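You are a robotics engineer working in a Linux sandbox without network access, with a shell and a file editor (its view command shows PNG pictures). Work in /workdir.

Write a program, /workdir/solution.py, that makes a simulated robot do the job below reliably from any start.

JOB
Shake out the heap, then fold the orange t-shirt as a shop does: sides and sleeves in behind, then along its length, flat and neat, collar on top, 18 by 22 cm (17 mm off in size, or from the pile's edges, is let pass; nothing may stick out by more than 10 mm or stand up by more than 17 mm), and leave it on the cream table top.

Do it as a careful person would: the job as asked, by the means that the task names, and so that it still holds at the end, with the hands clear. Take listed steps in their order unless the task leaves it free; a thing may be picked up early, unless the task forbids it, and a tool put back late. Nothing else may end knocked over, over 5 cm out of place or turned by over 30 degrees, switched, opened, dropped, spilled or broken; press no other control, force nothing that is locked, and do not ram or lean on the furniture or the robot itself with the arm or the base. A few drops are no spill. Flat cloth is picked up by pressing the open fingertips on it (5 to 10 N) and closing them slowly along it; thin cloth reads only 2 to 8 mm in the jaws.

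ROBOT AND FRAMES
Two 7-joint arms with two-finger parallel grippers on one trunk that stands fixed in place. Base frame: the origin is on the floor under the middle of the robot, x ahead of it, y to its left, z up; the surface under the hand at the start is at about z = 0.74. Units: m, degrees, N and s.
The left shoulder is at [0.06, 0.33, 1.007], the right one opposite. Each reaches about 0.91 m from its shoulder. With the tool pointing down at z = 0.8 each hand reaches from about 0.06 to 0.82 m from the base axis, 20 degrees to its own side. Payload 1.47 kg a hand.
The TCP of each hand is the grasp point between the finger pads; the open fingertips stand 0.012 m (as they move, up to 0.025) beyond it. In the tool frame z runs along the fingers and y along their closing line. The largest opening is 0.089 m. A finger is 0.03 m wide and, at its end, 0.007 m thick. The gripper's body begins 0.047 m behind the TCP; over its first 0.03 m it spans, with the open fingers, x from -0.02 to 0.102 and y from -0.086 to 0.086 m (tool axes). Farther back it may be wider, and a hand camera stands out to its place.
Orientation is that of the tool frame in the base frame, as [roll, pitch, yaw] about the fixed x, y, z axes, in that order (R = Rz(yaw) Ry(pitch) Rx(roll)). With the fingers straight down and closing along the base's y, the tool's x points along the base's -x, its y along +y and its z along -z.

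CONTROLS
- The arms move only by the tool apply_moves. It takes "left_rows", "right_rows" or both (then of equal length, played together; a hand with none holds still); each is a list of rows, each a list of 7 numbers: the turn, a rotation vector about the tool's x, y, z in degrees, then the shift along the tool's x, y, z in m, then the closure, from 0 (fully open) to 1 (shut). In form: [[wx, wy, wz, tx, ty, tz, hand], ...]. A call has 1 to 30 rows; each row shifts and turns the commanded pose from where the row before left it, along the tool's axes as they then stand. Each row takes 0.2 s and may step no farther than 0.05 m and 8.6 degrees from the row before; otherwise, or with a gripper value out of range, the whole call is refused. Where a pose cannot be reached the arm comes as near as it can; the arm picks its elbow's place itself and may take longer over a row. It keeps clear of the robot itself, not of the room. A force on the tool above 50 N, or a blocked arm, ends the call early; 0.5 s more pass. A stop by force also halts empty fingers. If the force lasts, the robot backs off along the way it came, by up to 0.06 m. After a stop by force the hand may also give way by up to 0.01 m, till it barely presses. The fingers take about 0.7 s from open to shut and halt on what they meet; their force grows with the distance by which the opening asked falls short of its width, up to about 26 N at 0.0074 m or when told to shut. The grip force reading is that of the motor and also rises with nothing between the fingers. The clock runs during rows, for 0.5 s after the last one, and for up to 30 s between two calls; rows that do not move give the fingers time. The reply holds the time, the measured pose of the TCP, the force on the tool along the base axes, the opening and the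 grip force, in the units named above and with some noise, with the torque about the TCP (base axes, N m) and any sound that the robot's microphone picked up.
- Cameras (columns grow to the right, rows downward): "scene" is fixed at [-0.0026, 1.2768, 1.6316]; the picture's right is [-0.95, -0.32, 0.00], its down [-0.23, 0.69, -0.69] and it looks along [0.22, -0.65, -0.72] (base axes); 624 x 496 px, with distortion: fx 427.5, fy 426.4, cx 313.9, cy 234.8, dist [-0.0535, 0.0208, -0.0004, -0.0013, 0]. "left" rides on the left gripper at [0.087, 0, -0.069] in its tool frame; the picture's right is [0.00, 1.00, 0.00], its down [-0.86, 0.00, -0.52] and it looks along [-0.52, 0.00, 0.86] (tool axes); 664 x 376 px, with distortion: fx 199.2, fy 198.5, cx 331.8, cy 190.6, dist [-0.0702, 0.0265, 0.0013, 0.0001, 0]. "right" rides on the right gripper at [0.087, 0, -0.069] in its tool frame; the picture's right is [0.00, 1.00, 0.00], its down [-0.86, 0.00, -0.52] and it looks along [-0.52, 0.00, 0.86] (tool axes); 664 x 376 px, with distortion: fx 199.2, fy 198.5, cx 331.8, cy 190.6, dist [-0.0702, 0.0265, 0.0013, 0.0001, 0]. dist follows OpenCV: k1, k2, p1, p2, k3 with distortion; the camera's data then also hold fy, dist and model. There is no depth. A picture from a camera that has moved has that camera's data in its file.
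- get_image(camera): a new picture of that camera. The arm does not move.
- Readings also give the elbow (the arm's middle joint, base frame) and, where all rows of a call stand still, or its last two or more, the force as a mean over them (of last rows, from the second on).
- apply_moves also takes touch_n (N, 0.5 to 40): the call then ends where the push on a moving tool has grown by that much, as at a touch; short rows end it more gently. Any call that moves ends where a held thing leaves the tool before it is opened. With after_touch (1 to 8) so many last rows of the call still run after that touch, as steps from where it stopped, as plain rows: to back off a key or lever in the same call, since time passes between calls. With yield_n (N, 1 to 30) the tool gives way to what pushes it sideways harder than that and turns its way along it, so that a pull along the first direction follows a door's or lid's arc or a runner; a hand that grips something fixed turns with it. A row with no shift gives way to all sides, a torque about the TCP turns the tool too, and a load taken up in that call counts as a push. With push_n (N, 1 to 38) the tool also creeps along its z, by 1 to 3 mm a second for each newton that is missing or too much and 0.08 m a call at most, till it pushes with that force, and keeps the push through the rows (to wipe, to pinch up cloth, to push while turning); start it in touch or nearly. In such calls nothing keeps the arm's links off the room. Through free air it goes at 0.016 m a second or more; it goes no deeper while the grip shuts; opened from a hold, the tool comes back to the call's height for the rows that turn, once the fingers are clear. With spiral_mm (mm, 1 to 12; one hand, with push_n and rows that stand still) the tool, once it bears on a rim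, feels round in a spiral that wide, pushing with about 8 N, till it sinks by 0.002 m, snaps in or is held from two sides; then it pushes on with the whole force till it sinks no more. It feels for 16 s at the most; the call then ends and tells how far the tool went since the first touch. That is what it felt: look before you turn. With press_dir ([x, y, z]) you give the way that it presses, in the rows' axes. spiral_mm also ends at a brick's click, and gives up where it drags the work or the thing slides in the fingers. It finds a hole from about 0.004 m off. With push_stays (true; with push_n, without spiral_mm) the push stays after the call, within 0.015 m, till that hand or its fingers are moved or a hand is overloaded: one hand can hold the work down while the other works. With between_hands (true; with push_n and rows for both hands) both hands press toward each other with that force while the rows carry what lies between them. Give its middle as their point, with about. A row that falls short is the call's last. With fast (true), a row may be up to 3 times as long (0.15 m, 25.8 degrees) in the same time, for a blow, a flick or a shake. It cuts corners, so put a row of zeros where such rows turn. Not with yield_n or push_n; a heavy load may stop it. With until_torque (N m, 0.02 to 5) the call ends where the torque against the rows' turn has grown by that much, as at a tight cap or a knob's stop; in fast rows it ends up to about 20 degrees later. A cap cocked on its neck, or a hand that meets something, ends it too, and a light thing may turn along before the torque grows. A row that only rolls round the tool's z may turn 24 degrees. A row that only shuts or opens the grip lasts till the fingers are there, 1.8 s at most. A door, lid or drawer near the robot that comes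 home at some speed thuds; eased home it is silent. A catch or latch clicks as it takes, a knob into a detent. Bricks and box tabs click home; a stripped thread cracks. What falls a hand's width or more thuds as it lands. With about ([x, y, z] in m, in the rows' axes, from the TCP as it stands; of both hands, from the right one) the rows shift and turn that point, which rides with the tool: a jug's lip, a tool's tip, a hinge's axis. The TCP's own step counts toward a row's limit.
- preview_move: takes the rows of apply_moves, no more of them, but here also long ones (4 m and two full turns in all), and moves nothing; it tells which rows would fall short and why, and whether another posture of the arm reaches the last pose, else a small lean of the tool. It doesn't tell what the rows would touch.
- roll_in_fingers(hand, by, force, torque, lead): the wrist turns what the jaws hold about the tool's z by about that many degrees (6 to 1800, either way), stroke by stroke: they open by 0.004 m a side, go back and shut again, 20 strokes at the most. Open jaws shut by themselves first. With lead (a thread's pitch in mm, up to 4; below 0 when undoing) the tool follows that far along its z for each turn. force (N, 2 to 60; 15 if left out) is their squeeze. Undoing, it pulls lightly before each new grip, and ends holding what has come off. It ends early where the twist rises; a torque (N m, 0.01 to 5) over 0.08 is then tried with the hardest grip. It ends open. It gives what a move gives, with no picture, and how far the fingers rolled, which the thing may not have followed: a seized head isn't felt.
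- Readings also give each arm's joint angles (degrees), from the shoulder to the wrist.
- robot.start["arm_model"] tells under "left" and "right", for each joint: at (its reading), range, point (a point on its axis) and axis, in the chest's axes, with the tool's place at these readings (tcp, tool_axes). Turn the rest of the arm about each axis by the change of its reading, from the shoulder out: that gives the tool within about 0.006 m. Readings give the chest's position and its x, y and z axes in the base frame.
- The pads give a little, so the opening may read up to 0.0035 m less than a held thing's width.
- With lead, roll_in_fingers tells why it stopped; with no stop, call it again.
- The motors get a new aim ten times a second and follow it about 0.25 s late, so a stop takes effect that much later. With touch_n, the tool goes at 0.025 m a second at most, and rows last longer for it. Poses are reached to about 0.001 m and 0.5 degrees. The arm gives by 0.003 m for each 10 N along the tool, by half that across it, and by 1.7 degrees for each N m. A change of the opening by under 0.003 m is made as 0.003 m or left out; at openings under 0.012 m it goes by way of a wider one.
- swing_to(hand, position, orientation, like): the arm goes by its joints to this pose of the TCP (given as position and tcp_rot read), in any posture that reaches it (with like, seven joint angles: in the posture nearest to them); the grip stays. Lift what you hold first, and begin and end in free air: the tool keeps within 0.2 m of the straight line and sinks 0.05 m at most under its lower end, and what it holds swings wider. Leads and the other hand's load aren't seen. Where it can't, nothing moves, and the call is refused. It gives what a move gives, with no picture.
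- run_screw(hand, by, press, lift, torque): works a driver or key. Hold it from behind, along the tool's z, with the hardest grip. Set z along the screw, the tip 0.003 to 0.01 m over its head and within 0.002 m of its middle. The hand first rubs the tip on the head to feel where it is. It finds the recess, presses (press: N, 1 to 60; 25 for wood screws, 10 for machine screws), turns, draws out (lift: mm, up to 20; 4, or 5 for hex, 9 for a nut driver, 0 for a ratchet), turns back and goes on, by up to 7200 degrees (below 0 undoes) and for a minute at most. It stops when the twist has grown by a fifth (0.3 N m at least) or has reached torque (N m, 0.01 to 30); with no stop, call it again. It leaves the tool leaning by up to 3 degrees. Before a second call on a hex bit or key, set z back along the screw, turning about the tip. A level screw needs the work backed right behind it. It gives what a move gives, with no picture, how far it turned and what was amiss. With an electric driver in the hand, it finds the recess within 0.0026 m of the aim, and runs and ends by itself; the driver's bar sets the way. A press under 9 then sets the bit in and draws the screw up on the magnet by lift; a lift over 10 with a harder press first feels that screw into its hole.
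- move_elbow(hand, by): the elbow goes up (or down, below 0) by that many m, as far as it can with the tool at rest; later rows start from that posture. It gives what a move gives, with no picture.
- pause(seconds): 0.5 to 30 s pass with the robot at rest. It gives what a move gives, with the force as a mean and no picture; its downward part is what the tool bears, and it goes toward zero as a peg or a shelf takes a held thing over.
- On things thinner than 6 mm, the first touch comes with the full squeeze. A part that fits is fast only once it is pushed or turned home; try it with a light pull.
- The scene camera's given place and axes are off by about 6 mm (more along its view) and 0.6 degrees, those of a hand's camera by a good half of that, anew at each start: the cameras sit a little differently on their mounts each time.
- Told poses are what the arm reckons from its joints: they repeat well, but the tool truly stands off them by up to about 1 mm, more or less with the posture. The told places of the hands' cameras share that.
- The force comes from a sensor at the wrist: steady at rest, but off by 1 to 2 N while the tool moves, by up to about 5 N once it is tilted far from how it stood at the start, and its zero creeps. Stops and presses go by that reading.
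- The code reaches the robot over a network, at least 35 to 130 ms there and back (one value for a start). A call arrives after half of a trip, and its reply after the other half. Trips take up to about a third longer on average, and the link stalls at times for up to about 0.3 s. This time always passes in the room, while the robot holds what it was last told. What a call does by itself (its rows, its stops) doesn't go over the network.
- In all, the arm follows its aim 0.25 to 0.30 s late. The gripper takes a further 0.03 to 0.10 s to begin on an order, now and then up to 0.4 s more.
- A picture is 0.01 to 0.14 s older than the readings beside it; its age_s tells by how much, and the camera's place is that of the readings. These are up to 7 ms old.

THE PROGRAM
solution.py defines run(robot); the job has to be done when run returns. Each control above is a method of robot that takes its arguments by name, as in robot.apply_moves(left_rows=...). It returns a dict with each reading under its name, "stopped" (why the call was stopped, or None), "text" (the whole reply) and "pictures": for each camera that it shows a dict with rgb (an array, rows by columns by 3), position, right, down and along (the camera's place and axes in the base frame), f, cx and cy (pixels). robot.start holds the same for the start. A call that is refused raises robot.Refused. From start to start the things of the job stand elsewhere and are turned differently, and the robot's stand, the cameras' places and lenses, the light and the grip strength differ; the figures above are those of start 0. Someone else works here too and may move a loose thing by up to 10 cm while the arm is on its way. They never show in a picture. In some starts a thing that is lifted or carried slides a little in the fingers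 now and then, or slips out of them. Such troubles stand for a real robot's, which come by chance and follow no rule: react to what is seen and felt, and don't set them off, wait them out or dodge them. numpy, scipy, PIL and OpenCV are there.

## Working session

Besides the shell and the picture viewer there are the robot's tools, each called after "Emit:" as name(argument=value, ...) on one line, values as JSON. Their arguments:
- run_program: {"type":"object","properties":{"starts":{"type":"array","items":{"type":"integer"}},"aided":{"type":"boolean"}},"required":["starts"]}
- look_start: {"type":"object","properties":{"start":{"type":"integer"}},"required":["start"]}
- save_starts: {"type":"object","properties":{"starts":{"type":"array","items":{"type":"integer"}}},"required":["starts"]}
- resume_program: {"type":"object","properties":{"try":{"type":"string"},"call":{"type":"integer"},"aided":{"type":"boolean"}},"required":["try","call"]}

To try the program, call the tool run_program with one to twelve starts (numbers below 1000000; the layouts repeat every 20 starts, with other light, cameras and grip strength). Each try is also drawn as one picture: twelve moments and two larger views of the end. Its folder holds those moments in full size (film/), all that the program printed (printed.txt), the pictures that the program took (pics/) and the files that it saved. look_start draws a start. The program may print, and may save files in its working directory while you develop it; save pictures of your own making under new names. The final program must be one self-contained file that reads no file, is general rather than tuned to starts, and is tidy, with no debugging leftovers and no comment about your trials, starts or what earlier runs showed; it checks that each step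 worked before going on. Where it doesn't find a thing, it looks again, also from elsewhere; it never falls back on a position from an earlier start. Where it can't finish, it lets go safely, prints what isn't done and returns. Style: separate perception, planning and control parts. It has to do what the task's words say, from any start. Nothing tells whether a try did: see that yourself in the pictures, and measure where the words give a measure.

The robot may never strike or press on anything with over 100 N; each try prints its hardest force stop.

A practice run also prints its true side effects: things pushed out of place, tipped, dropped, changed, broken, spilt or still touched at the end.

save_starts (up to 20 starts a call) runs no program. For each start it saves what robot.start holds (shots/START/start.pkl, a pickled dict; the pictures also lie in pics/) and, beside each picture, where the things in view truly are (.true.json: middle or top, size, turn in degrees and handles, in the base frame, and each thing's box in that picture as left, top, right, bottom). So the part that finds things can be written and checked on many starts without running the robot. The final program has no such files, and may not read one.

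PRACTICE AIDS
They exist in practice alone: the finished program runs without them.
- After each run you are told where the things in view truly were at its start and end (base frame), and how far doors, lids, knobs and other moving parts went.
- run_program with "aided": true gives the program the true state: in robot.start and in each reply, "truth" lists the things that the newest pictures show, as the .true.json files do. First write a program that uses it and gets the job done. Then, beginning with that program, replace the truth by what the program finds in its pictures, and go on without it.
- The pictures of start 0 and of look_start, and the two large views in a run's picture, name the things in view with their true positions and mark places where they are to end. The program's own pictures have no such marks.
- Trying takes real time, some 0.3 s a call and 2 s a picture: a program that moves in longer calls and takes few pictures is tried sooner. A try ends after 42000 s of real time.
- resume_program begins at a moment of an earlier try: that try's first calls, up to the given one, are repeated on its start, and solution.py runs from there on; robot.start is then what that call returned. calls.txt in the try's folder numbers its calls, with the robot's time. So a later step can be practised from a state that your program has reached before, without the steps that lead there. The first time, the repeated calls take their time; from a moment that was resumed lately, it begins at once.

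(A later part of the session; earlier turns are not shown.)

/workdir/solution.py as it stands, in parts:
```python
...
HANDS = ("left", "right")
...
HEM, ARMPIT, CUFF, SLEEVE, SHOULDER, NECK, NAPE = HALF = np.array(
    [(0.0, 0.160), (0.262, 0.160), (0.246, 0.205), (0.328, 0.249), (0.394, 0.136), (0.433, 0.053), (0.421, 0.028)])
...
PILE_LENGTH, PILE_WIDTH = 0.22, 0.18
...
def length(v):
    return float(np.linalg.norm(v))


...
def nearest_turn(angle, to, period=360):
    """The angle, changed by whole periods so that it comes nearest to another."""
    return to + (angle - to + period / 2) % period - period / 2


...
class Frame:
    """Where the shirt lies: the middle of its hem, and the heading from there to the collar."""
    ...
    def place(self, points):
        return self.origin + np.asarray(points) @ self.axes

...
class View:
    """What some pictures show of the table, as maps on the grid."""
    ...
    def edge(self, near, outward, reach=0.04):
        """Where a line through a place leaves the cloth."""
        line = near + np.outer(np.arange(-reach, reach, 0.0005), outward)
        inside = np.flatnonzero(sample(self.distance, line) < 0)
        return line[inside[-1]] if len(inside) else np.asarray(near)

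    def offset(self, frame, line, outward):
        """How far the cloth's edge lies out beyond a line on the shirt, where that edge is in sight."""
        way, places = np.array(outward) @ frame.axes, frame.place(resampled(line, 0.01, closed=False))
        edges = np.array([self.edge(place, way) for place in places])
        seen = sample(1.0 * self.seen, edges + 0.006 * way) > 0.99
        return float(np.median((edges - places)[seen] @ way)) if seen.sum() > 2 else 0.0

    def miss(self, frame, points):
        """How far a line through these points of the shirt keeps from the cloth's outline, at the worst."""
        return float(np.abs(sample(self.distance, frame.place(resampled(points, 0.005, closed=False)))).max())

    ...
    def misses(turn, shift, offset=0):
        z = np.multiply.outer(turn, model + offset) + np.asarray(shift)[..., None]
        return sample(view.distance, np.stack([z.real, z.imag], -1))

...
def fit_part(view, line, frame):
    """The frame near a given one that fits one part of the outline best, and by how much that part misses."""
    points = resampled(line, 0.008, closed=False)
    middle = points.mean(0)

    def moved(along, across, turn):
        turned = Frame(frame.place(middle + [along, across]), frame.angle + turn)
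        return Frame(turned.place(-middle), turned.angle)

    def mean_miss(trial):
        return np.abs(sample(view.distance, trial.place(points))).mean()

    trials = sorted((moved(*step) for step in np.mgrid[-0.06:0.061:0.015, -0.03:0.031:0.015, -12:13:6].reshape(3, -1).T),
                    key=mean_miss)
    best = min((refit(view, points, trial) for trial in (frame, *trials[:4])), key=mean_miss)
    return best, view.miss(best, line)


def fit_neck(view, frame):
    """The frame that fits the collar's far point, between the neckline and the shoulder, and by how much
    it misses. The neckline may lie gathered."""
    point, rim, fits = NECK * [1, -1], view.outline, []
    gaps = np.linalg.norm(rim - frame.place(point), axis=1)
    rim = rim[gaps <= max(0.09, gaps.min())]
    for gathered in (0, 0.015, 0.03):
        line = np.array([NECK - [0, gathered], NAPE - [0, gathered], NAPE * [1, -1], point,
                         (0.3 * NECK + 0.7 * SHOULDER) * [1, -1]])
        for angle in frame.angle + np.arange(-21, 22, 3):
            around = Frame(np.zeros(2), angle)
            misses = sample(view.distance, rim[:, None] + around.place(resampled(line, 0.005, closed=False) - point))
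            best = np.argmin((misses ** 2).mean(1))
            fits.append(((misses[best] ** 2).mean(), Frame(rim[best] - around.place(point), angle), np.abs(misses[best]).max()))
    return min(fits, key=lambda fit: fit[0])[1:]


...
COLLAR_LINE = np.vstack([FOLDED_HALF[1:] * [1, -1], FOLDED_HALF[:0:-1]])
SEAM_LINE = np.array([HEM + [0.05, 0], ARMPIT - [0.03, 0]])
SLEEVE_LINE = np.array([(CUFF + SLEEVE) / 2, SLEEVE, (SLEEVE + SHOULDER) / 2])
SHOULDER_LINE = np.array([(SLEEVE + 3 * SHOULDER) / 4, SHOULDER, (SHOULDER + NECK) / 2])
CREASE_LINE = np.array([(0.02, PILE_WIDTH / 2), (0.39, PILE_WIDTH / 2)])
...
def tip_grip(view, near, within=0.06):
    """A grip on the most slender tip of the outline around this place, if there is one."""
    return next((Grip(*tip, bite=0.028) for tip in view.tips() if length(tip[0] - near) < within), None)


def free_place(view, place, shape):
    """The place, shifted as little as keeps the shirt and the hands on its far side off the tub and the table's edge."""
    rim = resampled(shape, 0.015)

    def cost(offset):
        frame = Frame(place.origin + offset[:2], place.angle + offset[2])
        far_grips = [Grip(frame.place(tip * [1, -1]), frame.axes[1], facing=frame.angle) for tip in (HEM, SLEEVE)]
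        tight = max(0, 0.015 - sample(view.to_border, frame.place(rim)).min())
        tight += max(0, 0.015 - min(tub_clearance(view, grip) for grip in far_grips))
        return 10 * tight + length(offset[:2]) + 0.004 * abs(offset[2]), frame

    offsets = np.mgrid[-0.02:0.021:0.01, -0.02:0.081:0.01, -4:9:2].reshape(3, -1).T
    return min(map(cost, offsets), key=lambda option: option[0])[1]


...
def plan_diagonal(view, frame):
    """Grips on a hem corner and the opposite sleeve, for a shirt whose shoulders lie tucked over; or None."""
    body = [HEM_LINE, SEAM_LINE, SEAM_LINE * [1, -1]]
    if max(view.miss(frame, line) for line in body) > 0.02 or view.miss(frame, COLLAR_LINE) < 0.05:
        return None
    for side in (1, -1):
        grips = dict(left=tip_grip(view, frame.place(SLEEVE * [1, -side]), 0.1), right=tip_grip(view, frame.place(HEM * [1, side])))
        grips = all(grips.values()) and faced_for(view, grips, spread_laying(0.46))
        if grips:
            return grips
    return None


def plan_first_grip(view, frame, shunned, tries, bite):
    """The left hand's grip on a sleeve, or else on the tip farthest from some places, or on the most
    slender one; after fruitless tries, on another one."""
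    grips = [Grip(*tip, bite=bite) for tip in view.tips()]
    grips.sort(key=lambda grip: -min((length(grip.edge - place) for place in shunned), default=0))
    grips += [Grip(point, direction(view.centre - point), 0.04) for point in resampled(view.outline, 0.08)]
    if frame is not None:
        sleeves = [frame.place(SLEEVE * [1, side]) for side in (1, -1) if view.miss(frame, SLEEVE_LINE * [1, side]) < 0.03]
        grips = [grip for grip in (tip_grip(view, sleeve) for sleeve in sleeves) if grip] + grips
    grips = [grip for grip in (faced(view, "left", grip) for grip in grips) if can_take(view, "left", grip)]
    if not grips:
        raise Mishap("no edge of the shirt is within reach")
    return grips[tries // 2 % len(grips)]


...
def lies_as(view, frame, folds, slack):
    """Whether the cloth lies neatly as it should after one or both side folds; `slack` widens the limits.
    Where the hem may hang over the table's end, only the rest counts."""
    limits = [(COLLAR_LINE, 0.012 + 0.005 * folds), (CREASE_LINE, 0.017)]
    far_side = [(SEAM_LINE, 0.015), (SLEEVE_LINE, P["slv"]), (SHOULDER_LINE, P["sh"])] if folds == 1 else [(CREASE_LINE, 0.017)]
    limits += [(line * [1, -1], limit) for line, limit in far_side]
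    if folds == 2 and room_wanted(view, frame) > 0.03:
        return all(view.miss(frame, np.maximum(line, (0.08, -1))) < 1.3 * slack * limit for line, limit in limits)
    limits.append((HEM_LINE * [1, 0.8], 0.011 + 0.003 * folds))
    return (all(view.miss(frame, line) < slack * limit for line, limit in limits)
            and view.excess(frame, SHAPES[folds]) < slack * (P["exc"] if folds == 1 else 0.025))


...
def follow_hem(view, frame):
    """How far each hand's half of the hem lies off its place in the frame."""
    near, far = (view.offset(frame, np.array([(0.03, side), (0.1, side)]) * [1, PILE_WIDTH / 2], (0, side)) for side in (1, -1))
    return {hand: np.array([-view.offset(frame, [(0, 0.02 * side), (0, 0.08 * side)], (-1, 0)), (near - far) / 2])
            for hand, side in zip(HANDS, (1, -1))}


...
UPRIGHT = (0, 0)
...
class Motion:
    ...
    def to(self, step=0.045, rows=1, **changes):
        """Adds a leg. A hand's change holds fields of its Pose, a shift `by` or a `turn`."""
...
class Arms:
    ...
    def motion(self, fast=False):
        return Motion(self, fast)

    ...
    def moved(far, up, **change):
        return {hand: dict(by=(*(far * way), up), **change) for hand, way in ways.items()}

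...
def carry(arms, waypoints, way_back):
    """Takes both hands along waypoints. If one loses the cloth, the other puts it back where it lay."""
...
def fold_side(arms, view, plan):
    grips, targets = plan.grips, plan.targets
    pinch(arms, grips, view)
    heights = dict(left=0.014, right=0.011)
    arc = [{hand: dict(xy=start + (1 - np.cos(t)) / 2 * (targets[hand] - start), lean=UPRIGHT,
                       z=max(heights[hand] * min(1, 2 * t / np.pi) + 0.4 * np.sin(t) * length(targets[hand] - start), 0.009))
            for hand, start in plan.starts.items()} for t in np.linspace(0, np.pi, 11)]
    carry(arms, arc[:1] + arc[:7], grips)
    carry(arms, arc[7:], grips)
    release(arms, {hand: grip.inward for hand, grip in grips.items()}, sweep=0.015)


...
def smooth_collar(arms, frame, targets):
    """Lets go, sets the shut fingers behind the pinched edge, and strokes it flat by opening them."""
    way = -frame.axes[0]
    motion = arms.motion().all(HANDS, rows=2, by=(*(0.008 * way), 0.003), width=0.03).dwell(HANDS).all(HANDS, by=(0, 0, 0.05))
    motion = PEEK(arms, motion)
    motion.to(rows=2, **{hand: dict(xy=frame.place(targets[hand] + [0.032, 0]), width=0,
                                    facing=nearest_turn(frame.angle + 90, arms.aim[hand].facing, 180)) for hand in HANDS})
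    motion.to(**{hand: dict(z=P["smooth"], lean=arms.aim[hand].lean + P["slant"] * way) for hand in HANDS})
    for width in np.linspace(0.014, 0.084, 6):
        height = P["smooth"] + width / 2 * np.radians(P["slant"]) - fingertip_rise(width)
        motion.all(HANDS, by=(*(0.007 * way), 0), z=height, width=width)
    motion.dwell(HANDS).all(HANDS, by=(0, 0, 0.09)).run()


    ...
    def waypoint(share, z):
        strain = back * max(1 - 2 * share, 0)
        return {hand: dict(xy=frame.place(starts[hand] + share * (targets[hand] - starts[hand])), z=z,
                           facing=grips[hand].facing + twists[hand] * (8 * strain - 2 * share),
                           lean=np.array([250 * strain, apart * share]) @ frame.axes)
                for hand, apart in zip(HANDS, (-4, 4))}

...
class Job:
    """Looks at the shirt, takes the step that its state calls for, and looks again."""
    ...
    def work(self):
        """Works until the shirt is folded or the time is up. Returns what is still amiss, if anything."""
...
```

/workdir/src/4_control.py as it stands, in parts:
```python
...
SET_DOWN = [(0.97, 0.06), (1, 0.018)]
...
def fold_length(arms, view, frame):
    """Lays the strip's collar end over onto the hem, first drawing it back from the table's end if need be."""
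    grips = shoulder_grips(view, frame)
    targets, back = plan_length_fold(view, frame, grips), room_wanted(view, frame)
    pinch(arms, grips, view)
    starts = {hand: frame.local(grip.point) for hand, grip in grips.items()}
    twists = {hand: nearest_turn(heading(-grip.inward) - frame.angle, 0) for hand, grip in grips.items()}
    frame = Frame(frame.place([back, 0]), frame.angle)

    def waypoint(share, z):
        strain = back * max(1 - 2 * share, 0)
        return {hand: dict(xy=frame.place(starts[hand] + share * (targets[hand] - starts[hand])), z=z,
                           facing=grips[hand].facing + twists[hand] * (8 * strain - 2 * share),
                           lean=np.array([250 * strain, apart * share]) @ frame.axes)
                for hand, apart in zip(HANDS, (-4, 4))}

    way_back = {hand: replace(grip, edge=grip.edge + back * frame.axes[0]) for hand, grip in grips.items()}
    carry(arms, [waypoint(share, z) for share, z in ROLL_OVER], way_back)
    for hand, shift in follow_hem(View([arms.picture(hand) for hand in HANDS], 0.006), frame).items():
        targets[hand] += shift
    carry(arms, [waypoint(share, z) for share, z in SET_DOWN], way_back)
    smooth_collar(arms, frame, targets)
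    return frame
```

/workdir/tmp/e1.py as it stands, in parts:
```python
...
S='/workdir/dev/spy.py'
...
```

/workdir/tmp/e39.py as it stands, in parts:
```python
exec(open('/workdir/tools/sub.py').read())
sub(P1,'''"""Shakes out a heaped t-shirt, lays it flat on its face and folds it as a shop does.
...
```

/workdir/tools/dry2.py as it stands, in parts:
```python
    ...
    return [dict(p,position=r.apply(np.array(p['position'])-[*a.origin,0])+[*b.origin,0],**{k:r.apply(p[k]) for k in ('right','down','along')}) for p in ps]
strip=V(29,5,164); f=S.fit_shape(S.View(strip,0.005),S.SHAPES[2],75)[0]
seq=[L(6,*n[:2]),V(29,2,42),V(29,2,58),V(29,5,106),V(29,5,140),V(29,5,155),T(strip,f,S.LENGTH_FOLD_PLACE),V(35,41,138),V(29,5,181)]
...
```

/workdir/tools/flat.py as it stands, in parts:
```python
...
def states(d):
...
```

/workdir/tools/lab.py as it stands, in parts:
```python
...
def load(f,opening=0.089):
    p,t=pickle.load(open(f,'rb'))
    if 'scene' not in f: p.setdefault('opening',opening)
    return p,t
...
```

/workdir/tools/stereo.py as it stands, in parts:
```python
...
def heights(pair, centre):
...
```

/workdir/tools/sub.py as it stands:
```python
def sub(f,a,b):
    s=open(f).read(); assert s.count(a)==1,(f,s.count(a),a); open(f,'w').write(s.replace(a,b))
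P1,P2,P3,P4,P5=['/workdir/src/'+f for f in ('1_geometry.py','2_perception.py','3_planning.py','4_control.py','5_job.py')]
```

```bash
cd /workdir; python3 - <<'E'
exec(open('/workdir/tools/sub.py').read())
sub(P2,'''    trials = sorted((moved(*step) for step in np.mgrid[-0.06:0.061:0.015, -0.03:0.031:0.015, -12:13:6].reshape(3, -1).T),
                    key=mean_miss)
''','''    steps = np.mgrid[-0.06:0.061:0.015, -0.03:0.031:0.015, -12:13:6].reshape(3, -1).T
    trials = sorted((moved(*step) for step in steps), key=mean_miss)
''')
sub(P2,'''            best = np.argmin((misses ** 2).mean(1))
            fits.append(((misses[best] ** 2).mean(), Frame(rim[best] - around.place(point), angle), np.abs(misses[best]).max()))
''','''            costs = (misses ** 2).mean(1)
            best = np.argmin(costs)
            fits.append((costs[best], Frame(rim[best] - around.place(point), angle), np.abs(misses[best]).max()))
''')
sub(P3,'''"""The place, shifted as little as keeps the shirt and the hands on its far side off the tub and the table's edge."""''',
 '''"""The place, shifted just enough to keep the shirt and the hands off the tub and the table's edge."""''')
sub(P3,'''        grips = dict(left=tip_grip(view, frame.place(SLEEVE * [1, -side]), 0.1), right=tip_grip(view, frame.place(HEM * [1, side])))
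''','''        grips = dict(left=tip_grip(view, frame.place(SLEEVE * [1, -side]), 0.1),
                     right=tip_grip(view, frame.place(HEM * [1, side])))
''')
sub(P3,'''        sleeves = [frame.place(SLEEVE * [1, side]) for side in (1, -1) if view.miss(frame, SLEEVE_LINE * [1, side]) < 0.03]
        grips = [grip for grip in (tip_grip(view, sleeve) for sleeve in sleeves) if grip] + grips
''','''        sides = [side for side in (1, -1) if view.miss(frame, SLEEVE_LINE * [1, side]) < 0.03]
        grips = [grip for grip in (tip_grip(view, frame.place(SLEEVE * [1, side])) for side in sides) if grip] + grips
''')
sub(P3,'''    near, far = (view.offset(frame, np.array([(0.03, side), (0.1, side)]) * [1, PILE_WIDTH / 2], (0, side)) for side in (1, -1))
''','''    crease = np.array([(0.03, PILE_WIDTH / 2), (0.1, PILE_WIDTH / 2)])
    near, far = (view.offset(frame, crease * [1, side], (0, side)) for side in (1, -1))
''')
sub(P4,'''    heights = dict(left=0.014, right=0.011)
    arc = [{hand: dict(xy=start + (1 - np.cos(t)) / 2 * (targets[hand] - start), lean=UPRIGHT,
                       z=max(heights[hand] * min(1, 2 * t / np.pi) + 0.4 * np.sin(t) * length(targets[hand] - start), 0.009))
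            for hand, start in plan.starts.items()} for t in np.linspace(0, np.pi, 11)]
''','''    heights, ways = dict(left=0.014, right=0.011), {hand: plan.targets[hand] - plan.starts[hand] for hand in HANDS}
    arc = [{hand: dict(xy=plan.starts[hand] + (1 - np.cos(t)) / 2 * way, lean=UPRIGHT,
                       z=max(heights[hand] * min(1, 2 * t / np.pi) + 0.4 * np.sin(t) * length(way), 0.009))
            for hand, way in ways.items()} for t in np.linspace(0, np.pi, 11)]
''')
sub(P4,'''    grips, targets = plan.grips, plan.targets
    pinch''','''    """Carries the shirt's far side over in a low arc and lays it on the back."""
    grips = plan.grips
    pinch''')
sub(P4,'''    motion.to(rows=2, **{hand: dict(xy=frame.place(targets[hand] + [0.032, 0]), width=0,
                                    facing=nearest_turn(frame.angle + 90, arms.aim[hand].facing, 180)) for hand in HANDS})
''','''    facings = {hand: nearest_turn(frame.angle + 90, arms.aim[hand].facing, 180) for hand in HANDS}
    motion.to(rows=2, **{hand: dict(xy=frame.place(targets[hand] + [0.032, 0]), width=0, facing=facings[hand])
                         for hand in HANDS})
''')
sub(P4,'''    carry(arms, [waypoint(share, z) for share, z in SET_DOWN], way_back)
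    smooth_collar(arms, frame, targets)
    return frame
''','''    carry(arms, [waypoint(share, z) for share, z in SET_DOWN], way_back)
    smooth_collar(arms, frame, targets)
    return frame


''')
s=open(P5).read().rstrip('\n')+'\n'; open(P5,'w').write(s)
E
awk 'length>120{print FILENAME":"FNR": "$0}' src/*.py
cat > tools/final.sh <<'E'
#!/bin/bash
cd /workdir; cat src/[1-5]_*.py > solution.py; python3 -m py_compile solution.py && echo built; python3 -m pyflakes solution.py 2>/dev/null
E
chmod +x tools/final.sh; tools/final.sh
sed -i 's/S.SHAPES\[2\],75)\[0\]/S.SHAPES[2],75)/; s/; print(open(.log.txt.).read())//' tools/dry2.py; time python3 tools/dry2.py ik 2>&1 | tail -20
cat > tools/decide.py <<'E'
"""Replays recorded states through the job's decisions: decide.py run"""
import sys,glob,re,pickle; sys.path.insert(0,'/workdir')
import numpy as np, solution as S
from multiprocessing import Pool
def one(d):
    last=[];states=[];t=0;log=[]
    for l in open(d+'/log.txt'):
        m=re.match(r'(\d+) pic left',l)
        if m: last.append(int(m[1]))
        m=re.match(r'\d+ (?:apply|swing) \d*r \S+ t(\S+)',l)
        if m: t=float(m[1])
        if l.startswith('## state'): states.append((last[-2:],t))
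    class A:
        held_at={}; elapsed=0
        def picture(s,c): return pickle.load(open(d+'/p001_scene.pkl','rb'))[0]
    a=A()
    def survey(arms,c,h):
        ks,a.elapsed=states.pop(0); log.append(f'@{ks[-1]}')
        return [pickle.load(open(d+f'/p{k:03d}_left.pkl','rb'))[0] for k in ks]
    S.survey=survey; S.View.whole=True
    for n in 'shake_out spread fold_side slide'.split(): setattr(S,n,lambda *a,n=n,**k: log.append(n))
    S.pinch=S.park=lambda *a,**k:None
    S.lay_by_side=lambda a,v,p: log.append(('sho','CR')[p.folds])
    S.fold_length=lambda a,v,f: (log.append('length'),f)[1]
    S.print=lambda x: log.append(x)
    try: log.append('END '+str(S.Job(a).work()))
    except IndexError: pass
    return d.split('start')[-1]+' '+' '.join(log)
with Pool(6) as p:
    for r in p.map(one,sorted(glob.glob(f'/workdir/runs/{int(sys.argv[1]):03d}_start*'))): print(r)
E
time python3 tools/decide.py 38
```

```text
built
The shirt is folded and lies on the table.
60 @7 shake_out @40 spread @70 sho @87 CR @105 fold_side @119 slide @128 length @154 END None
61 @9 shake_out @37 spread @65 sho @82 shake_out @101 sho @118 CR @134 CR @148 fold_side @164 shake_out @199 shake_out
62 @6 shake_out @45 sho @62 CR @76 fold_side @92 slide @103 length @129 Starting over: the collar lies 20 mm short of the pile's edge. shake_out @162 shake_out @203 sho @220 sho
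63 @8 shake_out @41 spread @69 sho @86 shake_out @105 sho @122 CR @136 CR @150 shake_out @169 CR @183 CR @197 shake_out @214 CR
64 @6 shake_out @36 spread @66 sho @83 CR @101 fold_side @115 slide @124 length @150 Starting over: the collar lies 20 mm short of the pile's edge. shake_out @189 shake_out
65 @6 shake_out @43 sho @65 CR @79 fold_side @95 slide @106 length @132 slide @146 END None
66 @7 shake_out @44 sho @61 CR @75 fold_side @91 slide @102 length @128 END None
69 @6 shake_out @45 sho @62 CR @76 fold_side @92 slide @103 length @129 Starting over: the collar lies 22 mm short of the pile's edge. shake_out @164 shake_out @196 spread @228 sho
71 @7 shake_out @37 spread @67 sho @84 CR @102 fold_side @116 slide @125 length @151 END None
75 @9 shake_out @39 spread @71 sho @88 CR @106 fold_side @120 slide @129 length @155 slide @171 END None
78 @8 shake_out @41 spread @62 sho @79 CR @93 fold_side @109 slide @120 length @146 slide @162 END None
79 @6 shake_out @43 sho @60 CR @74 fold_side @92 slide @103 length @129 END None
real	0m52.589s
user	0m50.229s
sys	0m1.102s

real	1m7.110s
user	1m50.353s
sys	0m11.286s
```

```bash
cd /workdir; python3 - <<'E'
exec(open('/workdir/tools/sub.py').read())
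sub(P3,'''    limits = [(COLLAR_LINE, 0.012 + 0.005 * folds), (CREASE_LINE, 0.017)]
    open_side = [(SEAM_LINE, 0.015), (SLEEVE_LINE, 0.046), (SHOULDER_LINE, 0.022)]
    limits += [(line * [1, -1], limit) for line, limit in (open_side if folds == 1 else limits[1:])]
''','''    open_side, folded_side = [(SEAM_LINE, 0.015), (SLEEVE_LINE, 0.046), (SHOULDER_LINE, 0.022)], [(CREASE_LINE, 0.017)]
    far_side = [(line * [1, -1], limit) for line, limit in (open_side if folds == 1 else folded_side)]
    limits = [(COLLAR_LINE, 0.012 + 0.005 * folds), *folded_side, *far_side]
''')
E
tools/final.sh; awk 'length>120' solution.py; python3 tools/dry2.py | tail -3; grep -n "P\[\|NOTE\|open(" solution.py; wc solution.py; cp solution.py tmp/solution_039.py
```

```text
built
The shirt is folded and lies on the table.
 1270  7242 60935 solution.py
```

Emit:
run_program(starts=[80,81,82,83,84,85,86,87,88,89,90,91])

```text
start 80: the program ran to its end; ended at 1118 s after 592 calls; force stops 0; side effects: none; picture: runs/039_start80/film.png
truly, at the start (base frame, m): cream table top top [0.597, 0.428, 0.74], turned 90.0 degrees; orange t-shirt middle [0.59, 0.447, 0.772], its own corners (two of the hem, then the upper outer ends) [[0.511, 0.443, 0.741], [0.583, 0.451, 0.741], [0.639, 0.349, 0.741], [0.535, 0.524, 0.741]], the middle of its top edge [0.674, 0.425, 0.745], 20% lying open; shallow tiffin tin middle [0.487, -0.272, 0.763], turned 90.0 degrees; shallow tiffin tin middle [0.632, -0.272, 0.763], turned 90.0 degrees; laundry tub middle [0.815, 0.119, 0.775], turned -106.0 degrees
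truly, at the end (base frame, m): cream table top top [0.597, 0.428, 0.74], turned 90.0 degrees; orange t-shirt middle [0.409, 0.33, 0.746], its own corners (two of the hem, then the upper outer ends) [[0.458, 0.085, 0.742], [0.296, 0.131, 0.747], [0.453, 0.441, 0.752], [0.614, 0.377, 0.745]], the middle of its top edge [0.435, 0.523, 0.742], 70% lying open; shallow tiffin tin middle [0.487, -0.272, 0.763], turned 90.0 degrees; shallow tiffin tin middle [0.487, -0.412, 0.763], turned 90.0 degrees
Trying again: stopped in row 3 (left hand): the held thing left the tool; the commanded pose is now the measured one.
Not done: the shirt is not folded.

start 81: the program ran to its end; ended at 657 s after 350 calls; force stops 0; side effects: none; picture: runs/039_start81/film.png
truly, at the start (base frame, m): cream table top top [0.597, 0.328, 0.74], turned 90.0 degrees; orange t-shirt middle [0.59, 0.347, 0.772], its own corners (two of the hem, then the upper outer ends) [[0.511, 0.343, 0.741], [0.583, 0.351, 0.741], [0.639, 0.249, 0.741], [0.535, 0.424, 0.741]], the middle of its top edge [0.674, 0.325, 0.745], 20% lying open; shallow tiffin tin middle [0.487, -0.372, 0.763], turned 90.0 degrees
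truly, at the end (base frame, m): cream table top top [0.597, 0.328, 0.74], turned 90.0 degrees; orange t-shirt middle [0.372, 0.077, 0.753], its own corners (two of the hem, then the upper outer ends) [[0.397, -0.049, 0.759], [0.31, -0.019, 0.747], [0.387, 0.044, 0.759], [0.323, 0.078, 0.75]], the middle of its top edge [0.364, -0.018, 0.75], 27% lying open; shallow tiffin tin middle [0.487, -0.372, 0.763], turned 90.0 degrees; shallow tiffin tin middle [0.487, -0.512, 0.763], turned 90.0 degrees
Starting over: a part of the folded shirt sticks out by 10 mm.
The shirt is folded and lies on the table.

start 82: the program ran to its end; ended at 295 s after 166 calls; force stops 0; side effects: none; picture: runs/039_start82/film.png
truly, at the start (base frame, m): cream table top top [0.597, 0.378, 0.74], turned 90.0 degrees; orange t-shirt middle [0.584, 0.379, 0.772], its own corners (two of the hem, then the upper outer ends) [[0.663, 0.383, 0.741], [0.591, 0.375, 0.741], [0.535, 0.477, 0.741], [0.639, 0.302, 0.741]], the middle of its top edge [0.5, 0.401, 0.745], 20% lying open; shallow tiffin tin middle [0.487, -0.322, 0.763], turned 90.0 degrees
truly, at the end (base frame, m): cream table top top [0.597, 0.378, 0.74], turned 90.0 degrees; orange t-shirt middle [0.369, 0.075, 0.752], its own corners (two of the hem, then the upper outer ends) [[0.387, -0.017, 0.754], [0.319, -0.029, 0.755], [0.436, 0.051, 0.754], [0.324, 0.061, 0.753]], the middle of its top edge [0.354, -0.028, 0.745], 26% lying open; shallow tiffin tin middle [0.487, -0.322, 0.763], turned 90.0 degrees; shallow tiffin tin middle [0.487, -0.462, 0.763], turned 90.0 degrees
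The shirt is folded and lies on the table.

start 83: the program ran to its end; ended at 330 s after 193 calls; force stops 0; side effects: none; picture: runs/039_start83/film.png
truly, at the start (base frame, m): cream table top top [0.597, 0.428, 0.74], turned 90.0 degrees; orange t-shirt middle [0.59, 0.447, 0.772], its own corners (two of the hem, then the upper outer ends) [[0.511, 0.443, 0.741], [0.583, 0.451, 0.741], [0.639, 0.349, 0.741], [0.535, 0.524, 0.741]], the middle of its top edge [0.674, 0.425, 0.745], 20% lying open; laundry tub middle [0.774, 0.055, 0.775], turned -95.0 degrees; shallow tiffin tin middle [0.487, -0.272, 0.763], turned 90.0 degrees; shallow tiffin tin middle [0.632, -0.272, 0.763], turned 90.0 degrees
truly, at the end (base frame, m): cream table top top [0.597, 0.428, 0.74], turned 90.0 degrees; orange t-shirt middle [0.374, 0.075, 0.752], its own corners (two of the hem, then the upper outer ends) [[0.385, -0.043, 0.751], [0.313, -0.022, 0.752], [0.426, 0.057, 0.754], [0.332, 0.074, 0.749]], the middle of its top edge [0.366, -0.025, 0.746], 26% lying open; shallow tiffin tin middle [0.487, -0.272, 0.763], turned 90.0 degrees; shallow tiffin tin middle [0.487, -0.412, 0.763], turned 90.0 degrees
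The shirt is folded and lies on the table.

start 84: the program ran to its end; ended at 478 s after 263 calls; force stops 0; side effects: none; picture: runs/039_start84/film.png
truly, at the start (base frame, m): cream table top top [0.597, 0.478, 0.74], turned 90.0 degrees; orange t-shirt middle [0.59, 0.497, 0.772], its own corners (two of the hem, then the upper outer ends) [[0.511, 0.493, 0.741], [0.583, 0.501, 0.741], [0.639, 0.399, 0.741], [0.535, 0.574, 0.741]], the middle of its top edge [0.674, 0.475, 0.745], 20% lying open; shallow tiffin tin middle [0.487, -0.222, 0.763], turned 90.0 degrees; laundry tub middle [0.758, 0.093, 0.775], turned -62.0 degrees; shallow tiffin tin middle [0.632, -0.222, 0.763], turned 90.0 degrees
truly, at the end (base frame, m): cream table top top [0.597, 0.478, 0.74], turned 90.0 degrees; orange t-shirt middle [0.371, 0.073, 0.753], its own corners (two of the hem, then the upper outer ends) [[0.376, -0.051, 0.754], [0.312, -0.008, 0.746], [0.397, 0.04, 0.757], [0.318, 0.087, 0.749]], the middle of its top edge [0.364, -0.024, 0.759], 25% lying open; shallow tiffin tin middle [0.487, -0.222, 0.763], turned 90.0 degrees; shallow tiffin tin middle [0.487, -0.362, 0.763], turned 90.0 degrees; tiffin lid middle [0.477, -0.502, 0.757], turned 90.0 degrees
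The shirt is folded and lies on the table.

start 85: the program ran to its end; ended at 297 s after 170 calls; force stops 0; side effects: none; picture: runs/039_start85/film.png
truly, at the start (base frame, m): cream table top top [0.597, 0.528, 0.74], turned 90.0 degrees; orange t-shirt middle [0.584, 0.529, 0.772], its own corners (two of the hem, then the upper outer ends) [[0.663, 0.534, 0.741], [0.591, 0.525, 0.741], [0.534, 0.627, 0.741], [0.639, 0.452, 0.741]], the middle of its top edge [0.5, 0.551, 0.745], 20% lying open; shallow tiffin tin middle [0.487, -0.172, 0.763], turned 90.0 degrees; shallow tiffin tin middle [0.632, -0.172, 0.763], turned 90.0 degrees; shallow tiffin tin middle [0.487, -0.312, 0.763], turned 90.0 degrees
truly, at the end (base frame, m): cream table top top [0.597, 0.528, 0.74], turned 90.0 degrees; orange t-shirt middle [0.371, 0.075, 0.753], its own corners (two of the hem, then the upper outer ends) [[0.372, -0.034, 0.75], [0.324, -0.028, 0.751], [0.429, 0.041, 0.755], [0.318, 0.072, 0.749]], the middle of its top edge [0.364, -0.021, 0.755], 26% lying open; shallow tiffin tin middle [0.487, -0.312, 0.763], turned 90.0 degrees; shallow tiffin tin middle [0.487, -0.172, 0.763], turned 90.0 degrees; tiffin lid middle [0.477, -0.452, 0.757], turned 90.0 degrees
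The shirt is folded and lies on the table.

start 86: the program ran to its end; ended at 265 s after 156 calls; force stops 0; side effects: none; picture: runs/039_start86/film.png
truly, at the start (base frame, m): cream table top top [0.597, 0.428, 0.74], turned 90.0 degrees; orange t-shirt middle [0.59, 0.447, 0.772], its own corners (two of the hem, then the upper outer ends) [[0.511, 0.443, 0.741], [0.583, 0.451, 0.741], [0.639, 0.349, 0.741], [0.535, 0.524, 0.741]], the middle of its top edge [0.674, 0.425, 0.745], 20% lying open; shallow tiffin tin middle [0.487, -0.272, 0.763], turned 90.0 degrees
truly, at the end (base frame, m): cream table top top [0.597, 0.428, 0.74], turned 90.0 degrees; orange t-shirt middle [0.372, 0.073, 0.751], its own corners (two of the hem, then the upper outer ends) [[0.388, -0.041, 0.752], [0.326, -0.024, 0.751], [0.414, 0.053, 0.757], [0.311, 0.055, 0.75]], the middle of its top edge [0.37, -0.021, 0.747], 26% lying open; shallow tiffin tin middle [0.487, -0.272, 0.763], turned 90.0 degrees; shallow tiffin tin middle [0.487, -0.412, 0.763], turned 90.0 degrees
The shirt is folded and lies on the table.

start 87: the program ran to its end; ended at 961 s after 539 calls; force stops 0; side effects: none; picture: runs/039_start87/film.png
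truly, at the start (base frame, m): cream table top top [0.597, 0.528, 0.74], turned 90.0 degrees; orange t-shirt middle [0.59, 0.547, 0.772], its own corners (two of the hem, then the upper outer ends) [[0.511, 0.543, 0.741], [0.583, 0.551, 0.741], [0.639, 0.449, 0.741], [0.535, 0.624, 0.741]], the middle of its top edge [0.674, 0.525, 0.745], 20% lying open; shallow tiffin tin middle [0.487, -0.172, 0.763], turned 90.0 degrees
truly, at the end (base frame, m): cream table top top [0.597, 0.528, 0.74], turned 90.0 degrees; orange t-shirt middle [0.372, 0.078, 0.753], its own corners (two of the hem, then the upper outer ends) [[0.38, -0.038, 0.761], [0.308, -0.017, 0.747], [0.402, 0.035, 0.759], [0.336, 0.08, 0.749]], the middle of its top edge [0.366, -0.023, 0.754], 27% lying open; shallow tiffin tin middle [0.487, -0.312, 0.763], turned 90.0 degrees; shallow tiffin tin middle [0.487, -0.172, 0.763], turned 90.0 degrees; tiffin lid middle [0.477, -0.452, 0.757], turned 90.0 degrees
Starting over: the folded shirt measures 19.8 by 20.7 cm.
Trying again: the shirt's free end is not within reach.
Trying again: a hand fell short of its aim.
The shirt is folded and lies on the table.

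start 88: the program ran to its end; ended at 854 s after 490 calls; force stops 0; side effects: none; picture: runs/039_start88/film.png
truly, at the start (base frame, m): cream table top top [0.597, 0.428, 0.74], turned 90.0 degrees; orange t-shirt middle [0.584, 0.429, 0.772], its own corners (two of the hem, then the upper outer ends) [[0.663, 0.433, 0.741], [0.591, 0.425, 0.741], [0.535, 0.527, 0.741], [0.639, 0.352, 0.741]], the middle of its top edge [0.5, 0.451, 0.745], 20% lying open
truly, at the end (base frame, m): cream table top top [0.597, 0.428, 0.74], turned 90.0 degrees; orange t-shirt middle [0.371, 0.076, 0.751], its own corners (two of the hem, then the upper outer ends) [[0.394, -0.048, 0.751], [0.34, -0.034, 0.753], [0.414, 0.032, 0.757], [0.332, 0.08, 0.749]], the middle of its top edge [0.367, -0.018, 0.746], 27% lying open; shallow tiffin tin middle [0.487, -0.272, 0.763], turned 90.0 degrees; shallow tiffin tin middle [0.487, -0.412, 0.763], turned 90.0 degrees
Starting over: the collar lies 28 mm short of the pile's edge.
Starting over: the collar lies 33 mm short of the pile's edge.
Not done: the collar lies 23 mm short of the pile's edge.

start 89: the program ran to its end; ended at 805 s after 439 calls; force stops 0; side effects: none; picture: runs/039_start89/film.png
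truly, at the start (base frame, m): cream table top top [0.597, 0.428, 0.74], turned 90.0 degrees; orange t-shirt middle [0.584, 0.429, 0.772], its own corners (two of the hem, then the upper outer ends) [[0.663, 0.433, 0.741], [0.591, 0.425, 0.741], [0.535, 0.527, 0.741], [0.639, 0.352, 0.741]], the middle of its top edge [0.5, 0.451, 0.745], 20% lying open; laundry tub middle [0.777, 0.083, 0.775], turned -72.0 degrees; shallow tiffin tin middle [0.487, -0.272, 0.763], turned 90.0 degrees
truly, at the end (base frame, m): cream table top top [0.597, 0.428, 0.74], turned 90.0 degrees; orange t-shirt middle [0.374, 0.077, 0.753], its own corners (two of the hem, then the upper outer ends) [[0.378, -0.05, 0.75], [0.305, -0.02, 0.747], [0.401, 0.068, 0.763], [0.339, 0.087, 0.747]], the middle of its top edge [0.373, -0.016, 0.755], 27% lying open; shallow tiffin tin middle [0.487, -0.272, 0.763], turned 90.0 degrees; shallow tiffin tin middle [0.487, -0.412, 0.763], turned 90.0 degrees
Starting over: a part of the folded shirt sticks out by 13 mm.
The shirt is folded and lies on the table.

start 90: the program ran to its end; ended at 272 s after 153 calls; force stops 0; side effects: none; picture: runs/039_start90/film.png
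truly, at the start (base frame, m): cream table top top [0.597, 0.428, 0.74], turned 90.0 degrees; orange t-shirt middle [0.584, 0.429, 0.772], its own corners (two of the hem, then the upper outer ends) [[0.663, 0.433, 0.741], [0.591, 0.425, 0.741], [0.535, 0.527, 0.741], [0.639, 0.352, 0.741]], the middle of its top edge [0.5, 0.451, 0.745], 20% lying open; shallow tiffin tin middle [0.487, -0.272, 0.763], turned 90.0 degrees; shallow tiffin tin middle [0.632, -0.272, 0.763], turned 90.0 degrees
truly, at the end (base frame, m): orange t-shirt middle [0.373, 0.075, 0.753], its own corners (two of the hem, then the upper outer ends) [[0.395, -0.044, 0.754], [0.306, -0.022, 0.747], [0.414, 0.055, 0.763], [0.31, 0.059, 0.749]], the middle of its top edge [0.364, 0.006, 0.772], 26% lying open; shallow tiffin tin middle [0.487, -0.272, 0.763], turned 90.0 degrees; shallow tiffin tin middle [0.487, -0.412, 0.763], turned 90.0 degrees
The shirt is folded and lies on the table.

start 91: the program ran to its end; ended at 231 s after 130 calls; force stops 0; side effects: none; picture: runs/039_start91/film.png
truly, at the start (base frame, m): cream table top top [0.597, 0.428, 0.74], turned 90.0 degrees; orange t-shirt middle [0.59, 0.447, 0.772], its own corners (two of the hem, then the upper outer ends) [[0.511, 0.443, 0.741], [0.583, 0.451, 0.741], [0.639, 0.349, 0.741], [0.535, 0.524, 0.741]], the middle of its top edge [0.674, 0.425, 0.745], 20% lying open; shallow tiffin tin middle [0.487, -0.272, 0.763], turned 90.0 degrees; laundry tub middle [0.777, 0.064, 0.775], turned -90.0 degrees
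truly, at the end (base frame, m): cream table top top [0.597, 0.428, 0.74], turned 90.0 degrees; orange t-shirt middle [0.371, 0.071, 0.752], its own corners (two of the hem, then the upper outer ends) [[0.381, -0.042, 0.749], [0.307, -0.017, 0.757], [0.412, 0.043, 0.757], [0.307, 0.062, 0.749]], the middle of its top edge [0.365, -0.03, 0.755], 26% lying open; shallow tiffin tin middle [0.487, -0.272, 0.763], turned 90.0 degrees; shallow tiffin tin middle [0.487, -0.412, 0.763], turned 90.0 degrees
The shirt is folded and lies on the table.
```

```bash
cd /workdir; ls runs/039_start80 runs/039_start80/pics | head -40; cat runs/039_start91/printed.txt; ls runs/039_start91/pics | tr '\n' ' '; cat runs/039_start91/calls.txt | tr '\n' ';'; cat tools/pile3.py; cat tools/stereo2.py
```

```text
runs/039_start80:
calls.txt
film
film.png
pics
printed.txt
solution.py

runs/039_start80/pics:
000_left.json
000_left.png
000_right.json
000_right.png
000_scene.json
000_scene.png
001_scene.json
001_scene.png
006_left.json
006_left.png
008_left.json
008_left.png
010_left.json
010_left.png
023_right.json
023_right.png
030_right.json
030_right.png
052_left.json
052_left.png
054_left.json
054_left.png
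062_left.json
062_left.png
063_right.json
063_right.png
077_left.json
077_left.png
080_left.json
080_left.png
084_left.json
The shirt is folded and lies on the table.
000_left.json 000_left.png 000_right.json 000_right.png 000_scene.json 000_scene.png 001_scene.json 001_scene.png 004_left.json 004_left.png 007_left.json 007_left.png 010_left.json 010_left.png 022_right.json 022_right.png 024_right.json 024_right.png 041_left.json 041_left.png 044_left.json 044_left.png 048_left.json 048_left.png 049_right.json 049_right.png 069_left.json 069_left.png 071_left.json 071_left.png 075_left.json 075_left.png 076_right.json 076_right.png 089_left.json 089_left.png 093_left.json 093_left.png 097_left.json 097_left.png 098_right.json 098_right.png 107_left.json 107_left.png 110_left.json 110_left.png 118_left.json 118_left.png 120_left.json 120_left.png 127_left.json 127_left.png 128_right.json 128_right.png 133_left.json 133_left.png 134_right.json 134_right.png 140_left.json 140_left.png 142_left.json 142_left.png 156_left.json 156_left.png 158_left.json 158_left.png 1 0.1 s get_image;2 2.6 s apply_moves;3 5.1 s apply_moves;4 5.3 s get_image;5 8.5 s apply_moves;6 8.7 s get_image;7 11.5 s apply_moves;8 11.7 s get_image;9 13.1 s apply_moves;10 14.7 s apply_moves;11 15.6 s apply_moves;12 17.9 s apply_moves;13 21.8 s apply_moves;14 24.3 s apply_moves;15 29.1 s apply_moves;16 30.9 s apply_moves;17 31.0 s get_image;18 32.6 s apply_moves;19 32.7 s get_image;20 34.2 s apply_moves;21 35.6 s apply_moves;22 36.5 s apply_moves;23 38.8 s apply_moves;24 41.6 s apply_moves;25 45.6 s apply_moves;26 46.5 s apply_moves;27 49.5 s apply_moves;28 54.2 s apply_moves;29 57.4 s apply_moves;30 58.7 s apply_moves;31 61.1 s apply_moves;32 61.3 s get_image;33 63.8 s apply_moves;34 64.0 s get_image;35 68.4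 s apply_moves;36 70.0 s apply_moves;37 70.1 s get_image;38 70.4 s get_image;39 72.1 s apply_moves;40 74.3 s apply_moves;41 77.2 s apply_moves;42 79.0 s apply_moves;43 80.5 s apply_moves;44 82.3 s apply_moves;45 88.2 s apply_moves;46 90.5 s apply_moves;47 91.4 s apply_moves;48 94.3 s swing_to;49 96.0 s apply_moves;50 97.4 s swing_to;51 98.3 s apply_moves;52 99.7 s apply_moves;53 99.8 s get_image;54 102.3 s apply_moves;55 102.5 s get_image;56 105.1 s apply_moves;57 106.7 s apply_moves;58 106.8 s get_image;59 107.2 s get_image;60 108.7 s apply_moves;61 111.5 s apply_moves;62 115.6 s apply_moves;63 120.0 s apply_moves;64 122.4 s apply_moves;65 124.7 s apply_moves;66 126.1 s apply_moves;67 128.3 s swing_to;68 129.2 s apply_moves;69 129.4 s get_image;70 131.8 s apply_moves;71 134.0 s swing_to;72 134.9 s apply_moves;73 135.0 s get_image;74 138.3 s apply_moves;75 139.8 s apply_moves;76 140.0 s get_image;77 140.4 s get_image;78 142.7 s apply_moves;79 145.0 s apply_moves;80 147.3 s apply_moves;81 148.8 s apply_moves;82 151.1 s apply_moves;83 152.6 s apply_moves;84 154.6 s apply_moves;85 154.8 s get_image;86 157.2 s apply_moves;87 157.4 s get_image;88 160.1 s apply_moves;89 161.4 s apply_moves;90 165.0 s apply_moves;91 166.5 s apply_moves;92 167.9 s apply_moves;93 169.8 s apply_moves;94 169.9 s get_image;95 173.2 s apply_moves;96 173.3 s get_image;97 177.5 s apply_moves;98 178.4 s apply_moves;99 179.5 s swing_to;100 180.4 s apply_moves;101 183.2 s apply_moves;102 183.4 s get_image;103 183.8 s get_image;104 185.2 s apply_moves;105 187.6 s apply_moves;106 191.1 s apply_moves;107 191.2 s get_image;108 191.4 s get_image;109 192.9 s apply_moves;110 198.0 s apply_moves;111 199.4 s apply_moves;112 201.4 s apply_moves;113 201.5 s get_image;114 204.0 s apply_moves;115 204.1 s get_image;116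 207.4 s apply_moves;117 211.1 s swing_to;118 212.0 s apply_moves;119 213.2 s apply_moves;120 214.5 s apply_moves;121 217.0 s apply_moves;122 218.3 s apply_moves;123 220.0 s apply_moves;124 222.2 s apply_moves;125 224.6 s swing_to;126 225.5 s apply_moves;127 225.6 s get_image;128 228.1 s apply_moves;129 228.3 s get_image;130 231.1 s apply_moves;"""Piles in their own frame with truth: pile3.py run starts"""
exec(open('/workdir/tools/flat.py').read().split("if __name__")[0])
exec(open('/workdir/tools/stereo.py').read().split("if __name__")[0])
ims=[];lab=[]
for d in runs(int(sys.argv[1])):
    no=d.split('start')[-1]
    if len(sys.argv)>2 and no not in sys.argv[2:]: continue
    last=[]; hem=[]
    for l in open(d+'/log.txt'):
        m=re.match(r'(\d+) pic left',l)
        if m: last.append(int(m[1]))
        if l.startswith('## hem'): hem.append(l[7:-1])
        if l.startswith('## pile'):
            L=[load(d+f'/p{k:03d}_left.pkl') for k in last[-2:]]; t=L[-1][1]
            v=View([x[0] for x in L],0.018); rim=v.outline
            a=nearest_turn(np.angle((((np.roll(rim,15,axis=0)-rim)@[1,1j])**4).sum(),deg=True)/4,81,90)
            f=Frame(v.centre,a); f=Frame(f.place([f.local(rim)[:,0].min(),0]),a)
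            im=local_img(L[0][0],f,0.018,box=(-0.025,0.24,-0.12,0.12),s=1.5)
            s=''
            if t:
                s=' '.join('(%4.0f %4.0f %3.0f)'%(*(1000*f.local(q[:2])),1000*(q[2]-.74)) for q in t['own_corners']+[t['neck']])+' top %s'%t['top_z']
            print(no,np.round(measure_pile(v),3),s,*hem); hem=[]
            ims.append(im); lab.append(f'{no}@{last[-1]} {t and t["top_z"]} {l[8:-1]}')
mont(ims,'/workdir/tmp/a.png',5,None,lab)
"""Height maps from the two left pictures before each verdict: stereo2.py run starts"""
exec(open('/workdir/tools/stereo.py').read().split("if __name__")[0])
import re
def pairs(d):
    last=[]
    for l in open(d+'/log.txt'):
        m=re.match(r'(\d+) pic left',l)
        if m: last.append(int(m[1]))
        if l.startswith('## verdict'): yield [load(d+f'/p{k:03d}_left.pkl') for k in last[-4:]]
if __name__=='__main__':
  ims=[];lab=[]
  for d in runs(int(sys.argv[1])):
    no=d.split('start')[-1]
    if len(sys.argv)>2 and no not in sys.argv[2:]: continue
    for L in pairs(d):
        t=L[-1][1]; c=View([x[0] for x in L[:2]],0.018).centre
        H,C,rgb=heights([x[0] for x in L[2:]],c)
        r=rgb.astype(float); m=ndimage.binary_erosion(main_patch(r[...,0]-r[...,1]>0.17*(r[...,0]+r[...,1])),iterations=6)&(C>0.5)
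        print(no,t and t['top_z'],'pcts',np.round(np.percentile(H[m],[5,25,50,75,95,99]),3),'cover',round(m.sum()/1e6,4))
        col=cv2.applyColorMap(np.clip(H/0.05*255,0,255).astype(np.uint8),cv2.COLORMAP_JET); col[C<0.5]=0
        ims+= [rgb[...,::-1].copy(),col]; lab+=[f'{no} {t and t["top_z"]}','']
  mont(ims,'/workdir/tmp/a.png',6,None,lab)
```

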